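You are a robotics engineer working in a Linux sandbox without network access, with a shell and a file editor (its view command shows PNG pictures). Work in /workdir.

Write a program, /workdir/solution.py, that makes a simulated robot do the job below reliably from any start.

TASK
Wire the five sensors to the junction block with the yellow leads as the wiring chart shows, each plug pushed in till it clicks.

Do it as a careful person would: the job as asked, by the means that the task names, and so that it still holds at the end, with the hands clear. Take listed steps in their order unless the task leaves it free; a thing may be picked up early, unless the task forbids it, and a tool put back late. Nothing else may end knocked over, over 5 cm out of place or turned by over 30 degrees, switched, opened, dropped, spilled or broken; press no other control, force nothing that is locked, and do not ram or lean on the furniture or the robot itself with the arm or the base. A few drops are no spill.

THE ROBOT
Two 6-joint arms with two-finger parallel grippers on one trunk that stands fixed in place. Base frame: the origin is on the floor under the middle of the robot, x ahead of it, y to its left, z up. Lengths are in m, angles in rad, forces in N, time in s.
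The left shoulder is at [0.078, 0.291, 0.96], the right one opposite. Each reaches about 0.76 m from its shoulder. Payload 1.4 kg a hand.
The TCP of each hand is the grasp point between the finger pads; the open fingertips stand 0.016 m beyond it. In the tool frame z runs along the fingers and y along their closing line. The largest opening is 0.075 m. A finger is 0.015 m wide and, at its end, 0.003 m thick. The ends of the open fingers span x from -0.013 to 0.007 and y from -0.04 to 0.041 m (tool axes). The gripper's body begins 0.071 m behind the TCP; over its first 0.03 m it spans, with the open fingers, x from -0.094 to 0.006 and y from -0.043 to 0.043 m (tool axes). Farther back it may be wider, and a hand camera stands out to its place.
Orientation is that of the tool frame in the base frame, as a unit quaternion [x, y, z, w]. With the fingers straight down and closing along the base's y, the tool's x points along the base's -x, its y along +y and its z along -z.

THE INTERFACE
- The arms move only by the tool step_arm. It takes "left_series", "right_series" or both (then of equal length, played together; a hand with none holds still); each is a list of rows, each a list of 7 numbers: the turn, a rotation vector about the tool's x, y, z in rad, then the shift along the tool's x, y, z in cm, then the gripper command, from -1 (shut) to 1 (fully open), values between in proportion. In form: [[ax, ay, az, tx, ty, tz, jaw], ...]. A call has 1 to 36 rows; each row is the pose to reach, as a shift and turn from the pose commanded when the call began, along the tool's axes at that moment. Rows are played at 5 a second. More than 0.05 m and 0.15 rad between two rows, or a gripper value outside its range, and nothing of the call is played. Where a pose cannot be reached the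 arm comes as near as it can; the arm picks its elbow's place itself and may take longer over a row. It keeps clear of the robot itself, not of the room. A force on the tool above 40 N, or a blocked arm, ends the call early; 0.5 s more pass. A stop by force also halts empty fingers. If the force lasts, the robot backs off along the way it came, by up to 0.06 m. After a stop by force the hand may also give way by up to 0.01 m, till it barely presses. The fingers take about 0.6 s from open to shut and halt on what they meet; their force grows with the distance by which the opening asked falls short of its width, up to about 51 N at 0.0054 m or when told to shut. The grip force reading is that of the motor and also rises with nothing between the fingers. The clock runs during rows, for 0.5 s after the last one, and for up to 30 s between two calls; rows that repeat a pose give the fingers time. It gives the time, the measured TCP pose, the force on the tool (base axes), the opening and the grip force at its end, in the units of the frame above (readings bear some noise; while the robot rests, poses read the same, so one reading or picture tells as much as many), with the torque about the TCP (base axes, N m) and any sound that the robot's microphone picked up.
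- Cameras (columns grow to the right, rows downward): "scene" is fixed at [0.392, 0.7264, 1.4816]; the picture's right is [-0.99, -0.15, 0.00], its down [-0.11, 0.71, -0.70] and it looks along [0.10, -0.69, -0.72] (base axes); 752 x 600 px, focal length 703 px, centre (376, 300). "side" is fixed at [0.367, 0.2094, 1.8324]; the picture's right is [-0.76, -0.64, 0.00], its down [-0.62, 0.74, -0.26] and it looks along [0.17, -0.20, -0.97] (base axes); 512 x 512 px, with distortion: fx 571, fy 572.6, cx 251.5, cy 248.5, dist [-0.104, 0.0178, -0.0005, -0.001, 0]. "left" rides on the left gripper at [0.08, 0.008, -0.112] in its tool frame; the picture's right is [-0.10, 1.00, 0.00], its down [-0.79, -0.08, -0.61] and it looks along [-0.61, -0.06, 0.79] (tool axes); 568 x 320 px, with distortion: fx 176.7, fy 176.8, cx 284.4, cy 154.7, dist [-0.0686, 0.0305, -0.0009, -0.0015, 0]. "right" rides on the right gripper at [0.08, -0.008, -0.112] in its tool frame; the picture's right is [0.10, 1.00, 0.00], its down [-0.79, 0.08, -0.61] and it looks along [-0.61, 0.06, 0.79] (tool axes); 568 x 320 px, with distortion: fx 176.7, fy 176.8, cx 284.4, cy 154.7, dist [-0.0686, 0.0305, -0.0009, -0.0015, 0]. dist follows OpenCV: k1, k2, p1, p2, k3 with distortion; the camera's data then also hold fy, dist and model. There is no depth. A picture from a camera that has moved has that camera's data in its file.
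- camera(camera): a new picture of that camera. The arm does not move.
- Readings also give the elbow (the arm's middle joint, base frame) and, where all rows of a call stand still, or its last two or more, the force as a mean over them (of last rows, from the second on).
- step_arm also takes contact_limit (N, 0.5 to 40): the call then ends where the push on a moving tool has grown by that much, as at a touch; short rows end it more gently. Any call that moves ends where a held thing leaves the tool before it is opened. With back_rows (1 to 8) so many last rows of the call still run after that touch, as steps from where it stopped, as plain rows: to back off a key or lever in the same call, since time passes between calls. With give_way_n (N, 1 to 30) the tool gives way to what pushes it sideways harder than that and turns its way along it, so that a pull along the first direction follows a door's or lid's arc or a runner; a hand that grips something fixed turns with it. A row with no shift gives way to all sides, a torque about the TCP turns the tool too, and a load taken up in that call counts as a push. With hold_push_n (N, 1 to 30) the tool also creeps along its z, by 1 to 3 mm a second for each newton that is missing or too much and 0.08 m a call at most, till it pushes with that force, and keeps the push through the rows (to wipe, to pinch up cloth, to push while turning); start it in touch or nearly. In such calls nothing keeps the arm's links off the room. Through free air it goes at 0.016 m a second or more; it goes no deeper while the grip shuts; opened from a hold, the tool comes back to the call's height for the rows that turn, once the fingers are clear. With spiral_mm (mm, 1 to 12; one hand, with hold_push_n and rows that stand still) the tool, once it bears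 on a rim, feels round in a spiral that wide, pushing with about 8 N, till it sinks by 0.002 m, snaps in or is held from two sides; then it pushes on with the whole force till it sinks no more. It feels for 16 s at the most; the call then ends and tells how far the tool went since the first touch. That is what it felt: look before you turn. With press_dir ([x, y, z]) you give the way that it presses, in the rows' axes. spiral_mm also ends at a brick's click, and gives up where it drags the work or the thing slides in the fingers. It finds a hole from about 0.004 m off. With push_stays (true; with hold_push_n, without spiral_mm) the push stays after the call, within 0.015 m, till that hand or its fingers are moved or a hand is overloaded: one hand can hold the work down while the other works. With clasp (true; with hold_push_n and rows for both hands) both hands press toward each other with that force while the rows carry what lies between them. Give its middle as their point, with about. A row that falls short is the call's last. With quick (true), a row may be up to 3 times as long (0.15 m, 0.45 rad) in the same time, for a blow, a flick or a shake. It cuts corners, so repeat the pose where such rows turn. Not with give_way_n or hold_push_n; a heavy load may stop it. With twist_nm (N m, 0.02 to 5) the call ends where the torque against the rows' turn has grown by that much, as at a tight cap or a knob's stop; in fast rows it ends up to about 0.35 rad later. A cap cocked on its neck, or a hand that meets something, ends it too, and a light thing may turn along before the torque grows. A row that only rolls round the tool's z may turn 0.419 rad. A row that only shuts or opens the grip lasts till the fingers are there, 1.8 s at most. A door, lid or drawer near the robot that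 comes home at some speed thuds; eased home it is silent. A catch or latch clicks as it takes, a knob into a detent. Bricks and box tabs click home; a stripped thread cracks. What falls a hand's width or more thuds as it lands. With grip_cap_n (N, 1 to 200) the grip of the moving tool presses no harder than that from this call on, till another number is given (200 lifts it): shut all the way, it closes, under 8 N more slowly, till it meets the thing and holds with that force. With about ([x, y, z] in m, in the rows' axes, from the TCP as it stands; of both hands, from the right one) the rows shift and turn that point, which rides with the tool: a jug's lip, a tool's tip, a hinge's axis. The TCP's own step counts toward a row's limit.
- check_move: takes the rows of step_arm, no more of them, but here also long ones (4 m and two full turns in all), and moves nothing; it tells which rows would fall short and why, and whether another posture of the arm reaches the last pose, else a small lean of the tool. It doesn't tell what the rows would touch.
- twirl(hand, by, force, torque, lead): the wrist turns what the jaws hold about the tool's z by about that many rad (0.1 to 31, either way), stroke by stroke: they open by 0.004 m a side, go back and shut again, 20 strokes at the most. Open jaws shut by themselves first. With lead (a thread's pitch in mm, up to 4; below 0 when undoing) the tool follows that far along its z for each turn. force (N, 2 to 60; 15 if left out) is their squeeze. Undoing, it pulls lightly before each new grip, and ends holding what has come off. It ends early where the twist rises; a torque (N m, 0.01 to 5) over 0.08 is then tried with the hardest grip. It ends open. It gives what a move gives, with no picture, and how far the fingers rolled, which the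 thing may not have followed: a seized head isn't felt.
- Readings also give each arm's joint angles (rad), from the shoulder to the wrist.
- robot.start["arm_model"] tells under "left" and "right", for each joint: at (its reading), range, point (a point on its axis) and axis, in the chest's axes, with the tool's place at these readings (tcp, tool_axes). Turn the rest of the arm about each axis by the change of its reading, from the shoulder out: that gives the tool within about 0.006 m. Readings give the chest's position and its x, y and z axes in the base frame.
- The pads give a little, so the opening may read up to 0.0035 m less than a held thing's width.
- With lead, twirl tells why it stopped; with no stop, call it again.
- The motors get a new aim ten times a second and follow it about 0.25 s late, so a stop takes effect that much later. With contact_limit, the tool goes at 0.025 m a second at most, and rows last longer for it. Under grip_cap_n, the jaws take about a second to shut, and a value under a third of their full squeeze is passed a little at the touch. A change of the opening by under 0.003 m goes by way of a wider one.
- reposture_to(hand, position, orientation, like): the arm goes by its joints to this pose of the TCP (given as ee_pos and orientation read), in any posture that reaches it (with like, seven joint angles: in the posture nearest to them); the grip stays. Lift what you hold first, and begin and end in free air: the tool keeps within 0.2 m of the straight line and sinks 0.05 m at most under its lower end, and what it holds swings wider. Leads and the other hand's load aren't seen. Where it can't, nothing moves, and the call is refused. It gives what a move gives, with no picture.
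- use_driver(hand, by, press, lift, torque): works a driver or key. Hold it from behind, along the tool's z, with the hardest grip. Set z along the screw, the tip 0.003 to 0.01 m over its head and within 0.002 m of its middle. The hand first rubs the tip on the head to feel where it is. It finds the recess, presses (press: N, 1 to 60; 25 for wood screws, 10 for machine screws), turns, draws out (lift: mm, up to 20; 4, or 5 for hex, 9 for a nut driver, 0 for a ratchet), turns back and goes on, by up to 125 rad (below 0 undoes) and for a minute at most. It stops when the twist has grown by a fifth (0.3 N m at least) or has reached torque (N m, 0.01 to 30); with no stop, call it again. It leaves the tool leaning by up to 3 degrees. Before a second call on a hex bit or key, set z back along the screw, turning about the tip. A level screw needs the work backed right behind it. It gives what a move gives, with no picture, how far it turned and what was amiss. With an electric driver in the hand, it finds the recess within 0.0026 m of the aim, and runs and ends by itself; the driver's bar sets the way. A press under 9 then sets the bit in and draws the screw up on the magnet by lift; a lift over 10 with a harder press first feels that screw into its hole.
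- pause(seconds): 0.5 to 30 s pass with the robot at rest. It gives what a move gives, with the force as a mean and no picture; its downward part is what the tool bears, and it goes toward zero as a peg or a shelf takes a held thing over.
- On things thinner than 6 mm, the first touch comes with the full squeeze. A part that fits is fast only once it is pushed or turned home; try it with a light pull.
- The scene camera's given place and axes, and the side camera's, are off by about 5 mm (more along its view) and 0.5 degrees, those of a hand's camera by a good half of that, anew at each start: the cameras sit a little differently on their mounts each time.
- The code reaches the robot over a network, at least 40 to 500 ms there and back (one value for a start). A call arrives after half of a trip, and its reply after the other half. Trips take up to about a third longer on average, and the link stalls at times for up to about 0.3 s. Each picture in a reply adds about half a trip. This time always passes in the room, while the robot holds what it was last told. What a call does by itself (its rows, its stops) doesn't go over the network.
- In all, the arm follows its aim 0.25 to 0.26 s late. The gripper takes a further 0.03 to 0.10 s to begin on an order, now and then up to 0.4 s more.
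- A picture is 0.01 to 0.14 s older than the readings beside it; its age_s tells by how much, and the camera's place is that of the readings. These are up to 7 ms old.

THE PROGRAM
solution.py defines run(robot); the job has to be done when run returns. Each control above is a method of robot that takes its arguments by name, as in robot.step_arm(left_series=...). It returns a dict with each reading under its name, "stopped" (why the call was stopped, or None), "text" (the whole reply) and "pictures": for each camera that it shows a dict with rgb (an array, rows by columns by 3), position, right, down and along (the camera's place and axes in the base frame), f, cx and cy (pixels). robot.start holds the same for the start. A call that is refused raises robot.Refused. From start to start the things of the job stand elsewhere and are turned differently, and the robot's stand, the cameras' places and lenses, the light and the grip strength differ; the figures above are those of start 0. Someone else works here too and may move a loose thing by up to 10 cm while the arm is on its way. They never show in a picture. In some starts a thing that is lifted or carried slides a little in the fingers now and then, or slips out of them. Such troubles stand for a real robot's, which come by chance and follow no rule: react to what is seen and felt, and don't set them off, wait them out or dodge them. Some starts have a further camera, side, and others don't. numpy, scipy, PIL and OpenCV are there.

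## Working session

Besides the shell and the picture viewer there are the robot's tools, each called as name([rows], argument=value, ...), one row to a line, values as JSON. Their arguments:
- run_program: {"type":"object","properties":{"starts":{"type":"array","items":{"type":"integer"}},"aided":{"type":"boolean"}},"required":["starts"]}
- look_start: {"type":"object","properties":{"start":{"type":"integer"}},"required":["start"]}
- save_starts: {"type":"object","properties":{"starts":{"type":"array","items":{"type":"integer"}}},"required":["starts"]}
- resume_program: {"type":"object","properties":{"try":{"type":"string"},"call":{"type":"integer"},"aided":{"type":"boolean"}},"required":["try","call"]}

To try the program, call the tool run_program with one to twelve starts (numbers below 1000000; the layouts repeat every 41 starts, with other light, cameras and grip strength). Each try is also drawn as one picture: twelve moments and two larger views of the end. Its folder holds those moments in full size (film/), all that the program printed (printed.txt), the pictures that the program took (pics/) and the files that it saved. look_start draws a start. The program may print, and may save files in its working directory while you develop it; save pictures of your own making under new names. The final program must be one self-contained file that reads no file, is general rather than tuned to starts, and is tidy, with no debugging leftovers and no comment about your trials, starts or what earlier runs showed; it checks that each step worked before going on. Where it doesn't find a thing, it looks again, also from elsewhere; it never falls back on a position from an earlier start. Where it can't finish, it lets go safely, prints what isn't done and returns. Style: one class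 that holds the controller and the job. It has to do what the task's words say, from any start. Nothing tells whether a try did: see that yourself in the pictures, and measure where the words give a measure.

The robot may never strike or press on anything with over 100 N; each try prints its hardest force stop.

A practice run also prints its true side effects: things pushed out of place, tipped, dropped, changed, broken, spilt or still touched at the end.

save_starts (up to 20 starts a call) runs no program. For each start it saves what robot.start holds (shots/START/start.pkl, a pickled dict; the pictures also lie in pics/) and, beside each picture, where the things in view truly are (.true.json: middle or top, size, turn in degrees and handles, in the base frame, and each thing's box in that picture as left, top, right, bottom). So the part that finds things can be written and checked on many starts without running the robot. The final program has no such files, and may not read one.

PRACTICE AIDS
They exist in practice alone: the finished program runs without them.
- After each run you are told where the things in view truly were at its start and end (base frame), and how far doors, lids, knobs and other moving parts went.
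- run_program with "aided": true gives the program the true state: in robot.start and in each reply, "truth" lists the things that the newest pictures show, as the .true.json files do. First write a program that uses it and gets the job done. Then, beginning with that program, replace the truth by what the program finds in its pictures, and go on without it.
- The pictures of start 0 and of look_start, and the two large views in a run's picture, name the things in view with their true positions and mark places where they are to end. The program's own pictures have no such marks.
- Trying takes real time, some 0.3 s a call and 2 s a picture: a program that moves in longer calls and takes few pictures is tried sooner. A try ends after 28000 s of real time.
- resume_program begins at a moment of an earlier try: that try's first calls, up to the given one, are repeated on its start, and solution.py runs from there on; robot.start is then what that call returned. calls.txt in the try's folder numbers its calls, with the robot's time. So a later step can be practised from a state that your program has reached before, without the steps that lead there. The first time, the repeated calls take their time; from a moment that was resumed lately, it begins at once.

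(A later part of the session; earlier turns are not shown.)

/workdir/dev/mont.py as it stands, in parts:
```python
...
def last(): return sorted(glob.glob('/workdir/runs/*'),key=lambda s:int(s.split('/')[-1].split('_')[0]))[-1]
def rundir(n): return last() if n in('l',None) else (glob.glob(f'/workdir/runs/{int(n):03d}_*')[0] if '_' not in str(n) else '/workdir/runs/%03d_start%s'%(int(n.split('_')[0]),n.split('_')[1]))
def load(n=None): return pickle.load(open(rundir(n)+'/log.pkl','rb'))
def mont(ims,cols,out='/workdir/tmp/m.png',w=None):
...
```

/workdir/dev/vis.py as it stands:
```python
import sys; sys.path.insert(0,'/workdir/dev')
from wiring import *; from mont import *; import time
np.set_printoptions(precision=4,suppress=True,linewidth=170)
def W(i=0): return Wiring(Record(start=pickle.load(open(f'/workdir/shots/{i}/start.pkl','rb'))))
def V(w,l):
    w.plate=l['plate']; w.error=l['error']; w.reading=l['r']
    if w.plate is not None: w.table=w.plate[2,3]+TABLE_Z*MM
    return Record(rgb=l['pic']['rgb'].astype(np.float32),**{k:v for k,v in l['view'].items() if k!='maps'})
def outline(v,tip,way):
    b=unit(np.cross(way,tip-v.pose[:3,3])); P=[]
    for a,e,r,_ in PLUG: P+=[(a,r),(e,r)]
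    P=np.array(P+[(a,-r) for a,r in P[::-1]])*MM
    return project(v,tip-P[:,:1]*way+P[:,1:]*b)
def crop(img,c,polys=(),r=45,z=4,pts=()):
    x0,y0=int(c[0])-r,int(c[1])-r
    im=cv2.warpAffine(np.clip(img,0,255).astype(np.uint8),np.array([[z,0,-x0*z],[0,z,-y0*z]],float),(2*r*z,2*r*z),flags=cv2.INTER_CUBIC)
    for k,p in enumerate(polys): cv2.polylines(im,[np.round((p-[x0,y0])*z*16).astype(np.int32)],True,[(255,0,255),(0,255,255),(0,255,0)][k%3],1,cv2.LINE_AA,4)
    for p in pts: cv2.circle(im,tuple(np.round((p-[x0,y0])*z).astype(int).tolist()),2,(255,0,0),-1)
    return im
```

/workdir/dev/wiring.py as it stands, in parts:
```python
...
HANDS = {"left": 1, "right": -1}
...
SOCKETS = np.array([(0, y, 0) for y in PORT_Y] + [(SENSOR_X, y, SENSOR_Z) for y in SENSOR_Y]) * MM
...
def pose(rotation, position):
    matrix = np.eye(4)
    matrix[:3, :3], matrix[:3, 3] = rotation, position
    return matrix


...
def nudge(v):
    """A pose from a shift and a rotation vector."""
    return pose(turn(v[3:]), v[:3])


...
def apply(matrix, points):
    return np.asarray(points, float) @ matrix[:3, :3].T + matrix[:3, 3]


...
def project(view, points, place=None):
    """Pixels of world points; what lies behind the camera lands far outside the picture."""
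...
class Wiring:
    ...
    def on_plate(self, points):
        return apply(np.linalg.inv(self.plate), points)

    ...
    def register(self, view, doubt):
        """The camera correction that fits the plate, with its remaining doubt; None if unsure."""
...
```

View /workdir/tmp/m.png

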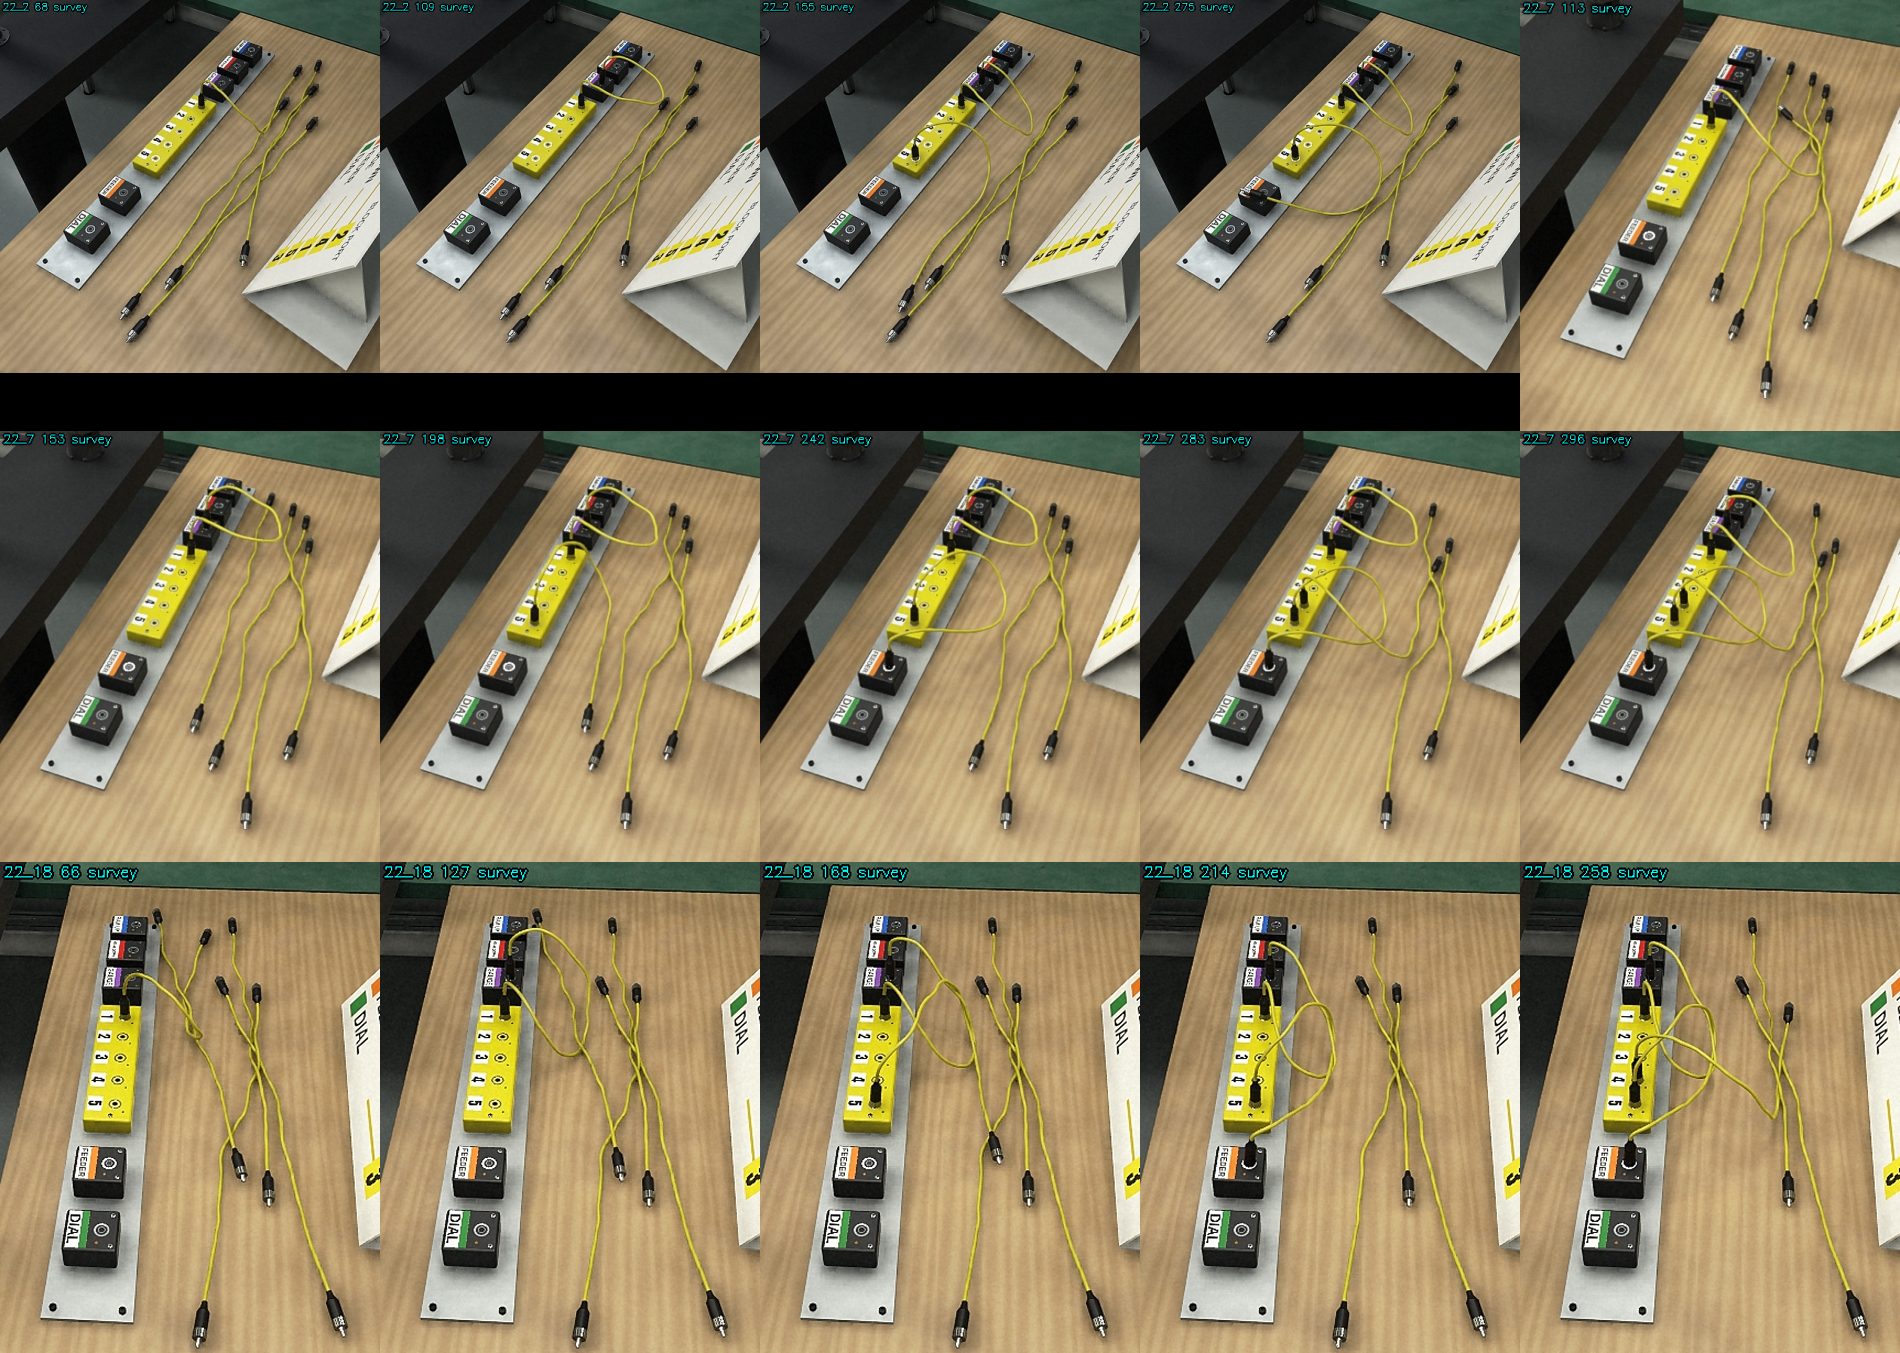

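```bash
cd /workdir && cat > dev/lg.sh <<'E'
#!/bin/bash
# lg.sh run_start from to
r=$(printf "%03d_start%s" ${1%_*} ${1#*_})
awk -v a=$2 -v b=$3 '{n=substr($1,2)+0; if(n>=a&&n<=b){$2="";print}}' /workdir/runs/$r/out.txt | grep -vE "${4:-CHECKPOINT}" | cut -c1-${5:-140}
E
chmod +x dev/lg.sh; cat > dev/pv.py <<'E'
import sys; sys.path.insert(0,'/workdir/dev')
from vis import *
# pv.py cols radius run:calls ...   (radius 0 = whole picture)
ims=[]; r0=int(sys.argv[2])
for r in sys.argv[3:]:
    r,_,sel=r.partition(':'); sel=eval(sel)
    for l in load(r):
        if int(l['tag'].split()[0]) in sel: ims.append(lab(crop(l['pic']['rgb'],(285,125),r=r0,z=max(1,135//r0)) if r0 else l['pic']['rgb'],r+' '+l['tag']))
mont(ims,int(sys.argv[1]))
E
dev/lg.sh 22_2 166 195; echo; dev/lg.sh 22_7 33 62; echo; dev/lg.sh 22_12 30 62; echo; dev/lg.sh 22_18 266 294; python dev/pv.py 7 45 '22_2:range(167,196)' '22_7:range(33,63)' '22_12:range(31,63)' '22_18:range(268,295)'
```

```text
[166  shut 0.0122 [0.7 0.5 0.3] [0. 0.1 0.2]
[167  lifted est [31.4 0. 24.7] 66 0 tilt 90 err [-0. 0.1 2.2] tilt 90 at [ 143. -323. -3.]
[168  seen est [34.5 -0.5 22.6] 68 0.41 tilt 92 err [-1.7 1.5 3. ] tilt 90 at [ 143. -323. -3.]
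[168  pivot plan (spot=([ 0.4295, -0.2421, 0.7561]), azimuth=0, tilt=0.5, angle=0.45, cost=(0.15121270730153258))
[170  look right False [6. 6.] [-0. 0. -0.] [0. 0. 0.]
[171  wall est [34.5 -0.5 22.6] 68 0.41 tilt 40 err [-4.5 -1.4 3.1] tilt 38 at [ 46. -276. 12.]
[173  pivot 0.35 0.7 0.0011 0.0129 7.0
[174  pivot 0.7 0.8359 0.0063 0.0129 6.4
[175  pivot 1 1.5943 -0.0161 0.0129 5.1
[184  over est [13.4 -0.1 41.2] 20 0.13 tilt 1 err [ 5.1 0.4 -2.4] tilt 46 at [ -2. -183. 61.]
[189  touch est [13.4 -0.1 41.2] 20 0.13 tilt 0 err [ 4.5 0.8 -2.9] tilt 47 at [ -4. -186. 27.]
[190  press 4 0.0 [-5.6 -3.7 -7.8] [1.3 1.2 2.3] []
[191  press 9 0.0 [-6.3 -3.3 -8.3] [3.4 1.5 8.3] []
[192  press 15 0.0 [-7.6 -3.8 -9.6] [-0.2 -0.3 13.2] []
[193  press 15 0.12 [ -7.5 -4.5 -12.3] [-2.1 0.8 14.5] []
[194  press 15 0.12 [-6.9 -2.5 -8.5] [ 0.7 -0.8 17.8] []
[195  failed est [13.4 -0.1 41.2] 20 0.13 tilt 7 err [ 1.6 -1.1 -4.4] tilt 41 at [ -11. -189. 25.]

[33  seen est [30.9 -0.6 23.5] 66 0.35 tilt 90 err [-1. 2.2 2.7] tilt 90 at [ 70. -346. 0.]
[33  pivot plan (spot=([0.3454, 0.0925, 0.7652]), azimuth=0, tilt=0.5, angle=0.45, cost=(0.8412953718604848))
[35  look right False [24. 24.] [-0. 0. 0.] [-0. 0. 0.]
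[36  wall est [30.9 -0.6 23.5] 66 0.35 tilt 37 err [-0.2 -1.7 5.3] tilt 38 at [44. -2. 0.]
[38  pivot 0.35 0.7 0.0026 0.013 6.2
[39  pivot 0.7 1.0137 0.0033 0.0131 4.3
[40  pivot 1 1.4086 0.0013 0.0132 5.0
[45  look right True [76. 77.] [ 1.3 -0.3 -5.6] [-0.1 0.4 -0. ]
[49  over est [20.6 -0.3 36. ] 35 0.32 tilt 0 err [-2.9 2.2 4.3] tilt 5 at [ 2. 87. 53.]
[56  touch est [20.6 -0.3 36. ] 35 0.32 tilt 0 err [-2. 2.4 3.1] tilt 5 at [ 2. 90. 22.]
[57  press 4 0.0 [ 1.1 1.2 -0.3] [-0.8 -2.3 4. ] []
[58  press 9 0.0 [ 0. 0.2 -1.9] [-1.5 -2.7 11.1] []
[59  press 15 0.0 [-2.6 -0.7 -3.4] [ 1.6 1.8 15.6] []
[60  press 15 0.12 [-2.2 -1. -3.4] [-1.5 -2.8 15.7] []
[61  press 15 0.12 [-4.3 0.3 -4.7] [ 0.5 1.2 14. ] []
[62  failed est [20.6 -0.3 36. ] 35 0.32 tilt 7 err [-9. -1.3 2.4] tilt 3 at [ 0. 88. 22.]

[30  shut 0.0123 [-1.4 -1.7 -2.3] [-0.2 0.3 -0.1]
[31  lifted est [29.5 -0. 23.8] 66 0 tilt 90 err [ 1.9 -1.1 -1.9] tilt 90 at [ 59. -342. 4.]
[32  seen est [28.9 -1. 25.5] 64 0.32 tilt 88 err [ 2.1 0.3 -2.6] tilt 90 at [ 59. -342. 4.]
[32  pivot plan (spot=([0.2872, 0.1257, 0.7446]), azimuth=0, tilt=0.35, angle=0.45, cost=(1.1952389443985818))
[34  look right False [17. 24.] [0. 0. 0.] [0. 0. 0.]
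[37  wall est [28.9 -1. 25.5] 64 0.32 tilt 44 err [-3.5 -3.5 -0.9] tilt 46 at [45. -3. 5.]
[39  pivot 0.35 0.7 0.0008 0.013 7.3
[40  pivot 0.7 0.7921 0.0042 0.013 7.2
[41  pivot 1 1.3009 -0.0073 0.0132 6.5
[46  look right True [117. 120.] [ 2.8 -3.4 -4.4] [-0.5 0.9 0. ]
[50  over est [15. -0.9 35.4] 33 0.27 tilt 1 err [ 4. 0.8 -3.9] tilt 31 at [ 0. 80. 59.]
[56  touch est [15. -0.9 35.4] 33 0.27 tilt 0 err [ 3.2 0.4 -4.4] tilt 32 at [-2. 79. 21.]
[57  press 4 0.0 [-1.7 -2.5 -5.6] [ 0. -0.5 2.5] []
[58  press 9 0.0 [-1.7 -3.2 -7.1] [ 2.6 3.5 10.1] []
[59  press 15 0.0 [-2.3 -5.4 -9.4] [-1.2 0.6 14.1] []
[60  press 15 0.12 [ -3.7 -3.9 -11.9] [ 0.3 1.8 15.1] []
[61  press 15 0.12 [-2.3 -5. -8.6] [-1. 1.8 16.4] []
[62  failed est [15. -0.9 35.4] 33 0.27 tilt 6 err [-3.4 0.8 -5.3] tilt 27 at [-4. 76. 20.]

[266  landed [-4.4 2.1 -2.8] [ 0.6 0.8 -0.1] [-5.7 4.3 3.1]
[267  shut 0.013 [-2.7 1.6 -2.4] [0.5 0.4 0. ]
[268  lifted est [32.4 0. 16.7] 81 0 tilt 90 err [-1. 0.7 -0.1] tilt 90 at [204. 137. -2.]
[269  look left False [18. 51.] [-0. 0. 0.] [0. 0. 0.]
[269  seen est [32.4 1.8 16.4] 80 0.31 tilt 89 err [-1. -1.1 0.7] tilt 90 at [204. 137. -2.]
[269  pivot plan (spot=([0.3737, 0.2441, 0.7655]), azimuth=0, tilt=0.5, angle=0.45, cost=(0.2788585036504958))
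[271  look left False [4. 4.] [-0. -0. 0.] [-0. 0. 0.]
[272  wall est [32.4 1.8 16.4] 80 0.31 tilt 52 err [-3.7 -2.5 0.1] tilt 52 at [ 48. 304. 10.]
[274  pivot 0.35 0.7 0.0022 0.0137 6.6
[279  look left False [9. 9.] [-0. -0. 0.] [-0. 0. 0.]
[283  over est [27.6 0.3 21.5] 68 0.21 tilt 1 err [ 1.6 -0.7 2.6] tilt 14 at [ 2. 234. 54.]
[288  touch est [27.6 0.3 21.5] 68 0.21 tilt 0 err [ 1.3 -1. 2.4] tilt 13 at [ 5. 236. 29.]
[289  press 4 0.0 [ 0.9 1. -1.2] [-0.1 2. 3.5] []
[290  press 9 0.0 [ 0.5 0.3 -3.3] [ 1.9 -2.2 5.5] []
[291  press 15 0.0 [-1.2 -1.2 -6. ] [ 0.8 2. 12.2] []
[292  press 15 0.12 [-0.7 0.8 -6. ] [-0.4 0.5 10.3] []
[293  press 15 0.12 [-0.1 -2.7 -7.2] [ 1.5 1.1 18.9] []
[294  failed est [27.6 0.3 21.5] 68 0.21 tilt 6 err [-3.3 2.1 4.7] tilt 6 at [ 3. 236. 25.]
```

View /workdir/tmp/m.png

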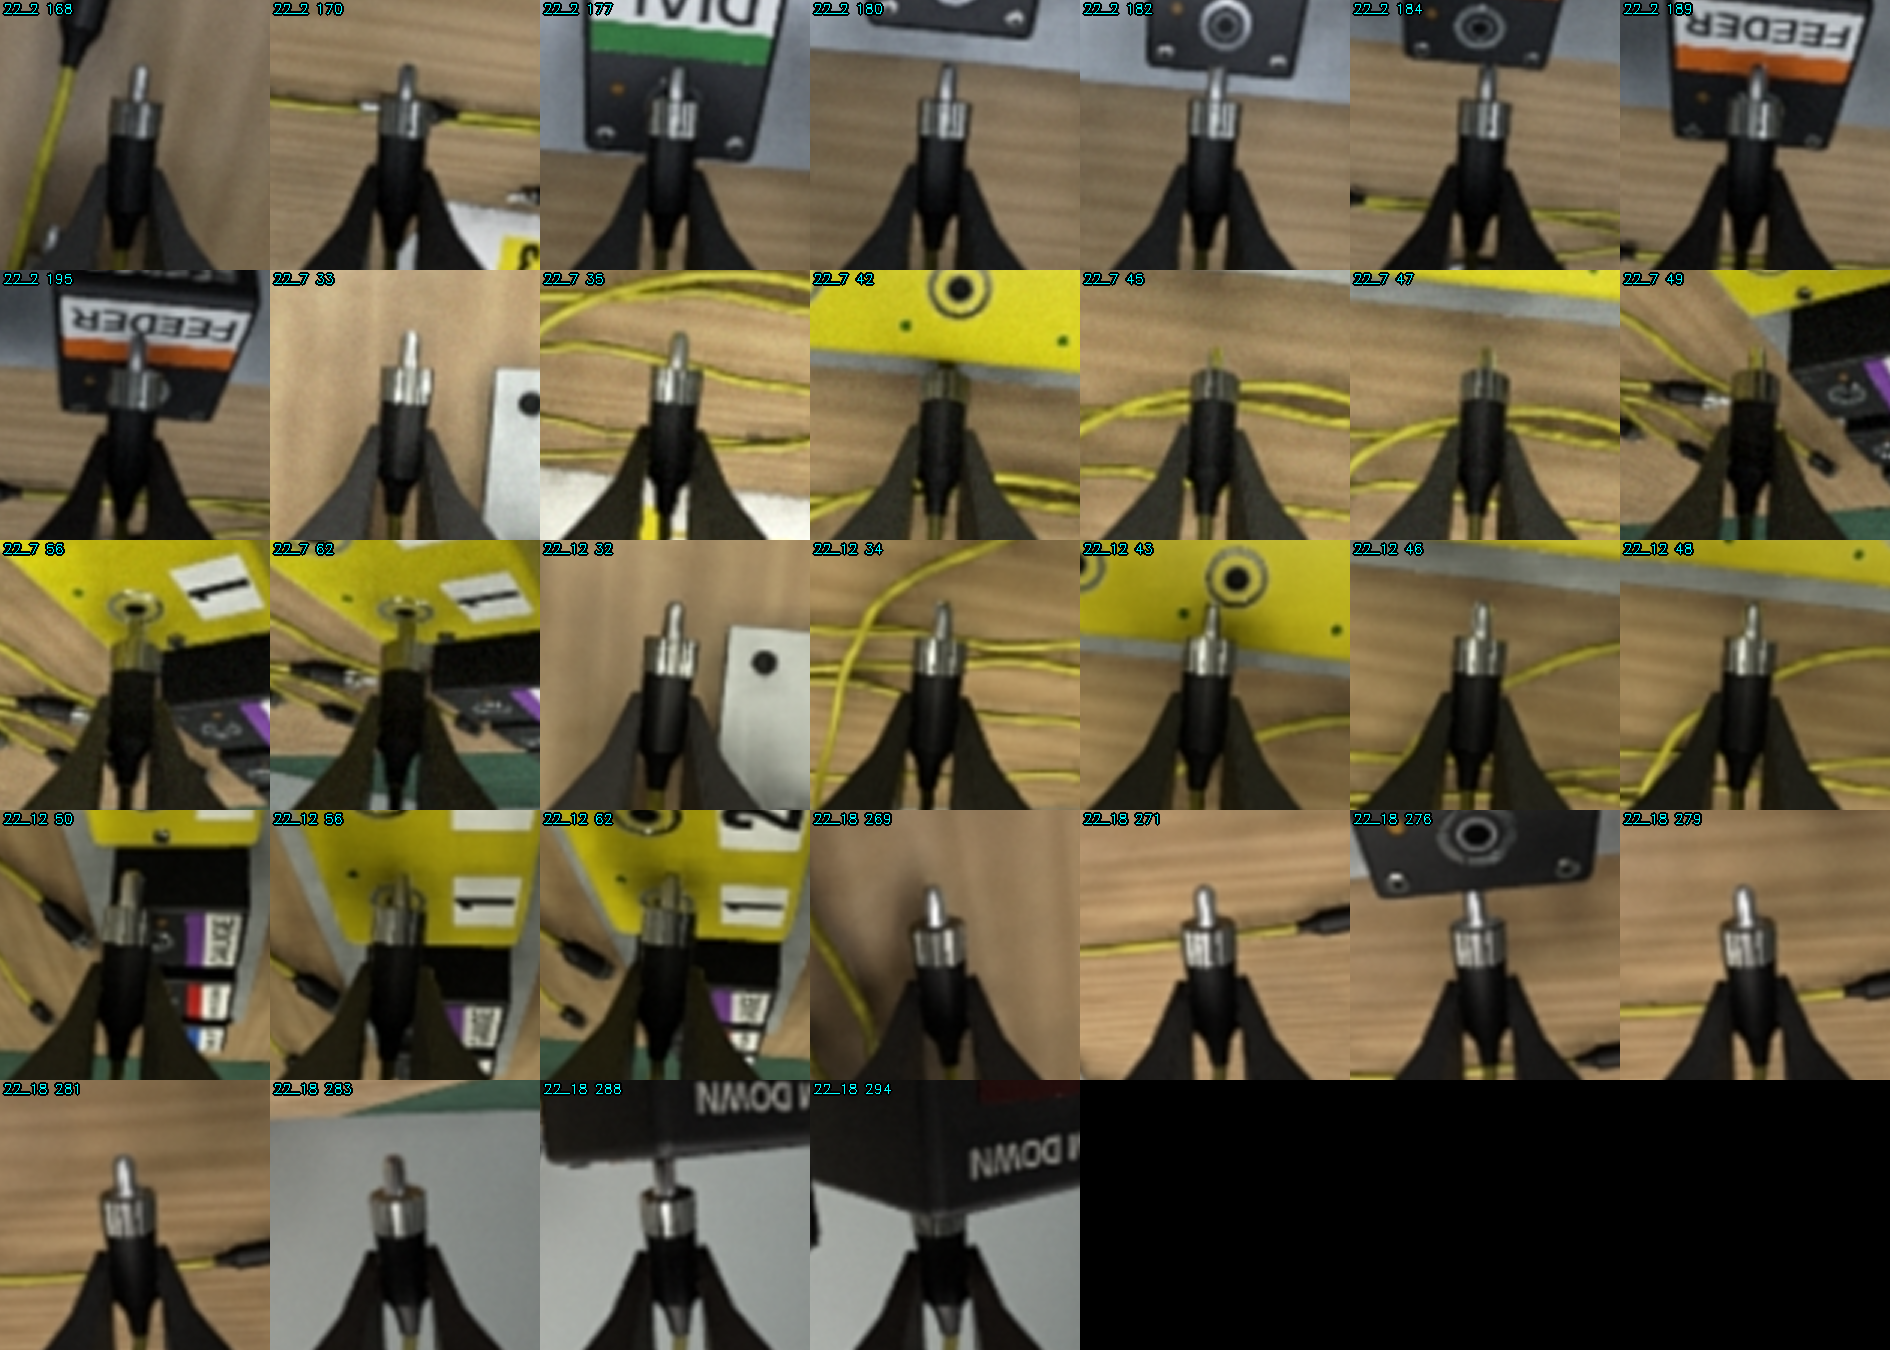

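```bash
cd /workdir && dev/lg.sh 22_7 283 308 'CHECK|PLUG'; python - <<'E'
import sys; sys.path.insert(0,'/workdir/dev')
from vis import *
ims=[]
for l in load('22_7'):
    if 284<=int(l['tag'].split()[0])<=306 and l['cam'] in HANDS: ims.append(lab(crop(l['pic']['rgb'],(285,135),r=60,z=2),l['tag']))
l=[l for l in load('22_7') if l['tag'].startswith('312')][0]; w=W(0); v=V(w,l); ims.append(crop(v.rgb,project(v,l['tool']['left'][:3,3])+[0,30],r=60,z=2))
for r in ('22_7','22_18','22_2'):
    n=0
    for l in load(r):
        if l['cam'] in HANDS and l['plate'] is not None and not l['view']['fixed'] and abs(l['view']['opening']-0.0124)<0.001:
            v=V(w,l); p=w.on_plate(l['tool'][l['cam']][:3,3])
            if p[2]>0.06 or p[0]>0.02: continue
            n+=1
            if n%3!=1: continue
            f=w.register(v,np.diag([0.003]*3+[0.012]*3)**2)
            if not f: continue
            v.pose=v.pose@nudge(f[0]); k=np.abs(SOCKETS[:,1]-p[1]).argmin(); a=np.linspace(0,6.28,20); ring=np.c_[np.cos(a),np.sin(a),0*a]*0.0075
            ims.append(lab(crop(v.rgb,project(v,apply(w.plate,SOCKETS[k])),[project(v,apply(w.plate,S+ring)) for S in SOCKETS],r=20,z=6),r+' '+l['tag']+str(int(v.support[0]))))
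mont(ims,8)
E
```

```text
[285  pick fit [0.498 0.2452 0.7527] [0.0961 0.9954 0. ] 0.6223
[287  pick fit [0.4981 0.2453 0.7527] [0.0775 0.997 0. ] 0.5206
[289  landed [-0.6 0.5 -1.4] [ 0.1 0.2 -0.1] [-0.7 1.4 2.7]
[290  shut 0.0034 [3.7 0.7 4.8] [ 0.7 -1. -0.3]
[298  pick fit [0.5048 0.2619 0.7527] [-0.0115 0.9999 0. ] 0.5961
[300  pick fit [0.5044 0.2621 0.7527] [0.0002 1. 0. ] 0.506
[304  landed [-1.7 1.2 -1.6] [ 0.1 0.3 -0.1] [-1.2 0.1 2. ]
[305  >> step_arm stopped in row 1 (left hand): the force on the tool passed its limit at 40 N (the readings are from after the stop); the c
[306  shut 0.0072 [-2.3 2.6 0.4] [ 0.6 0.4 -0. ]
```

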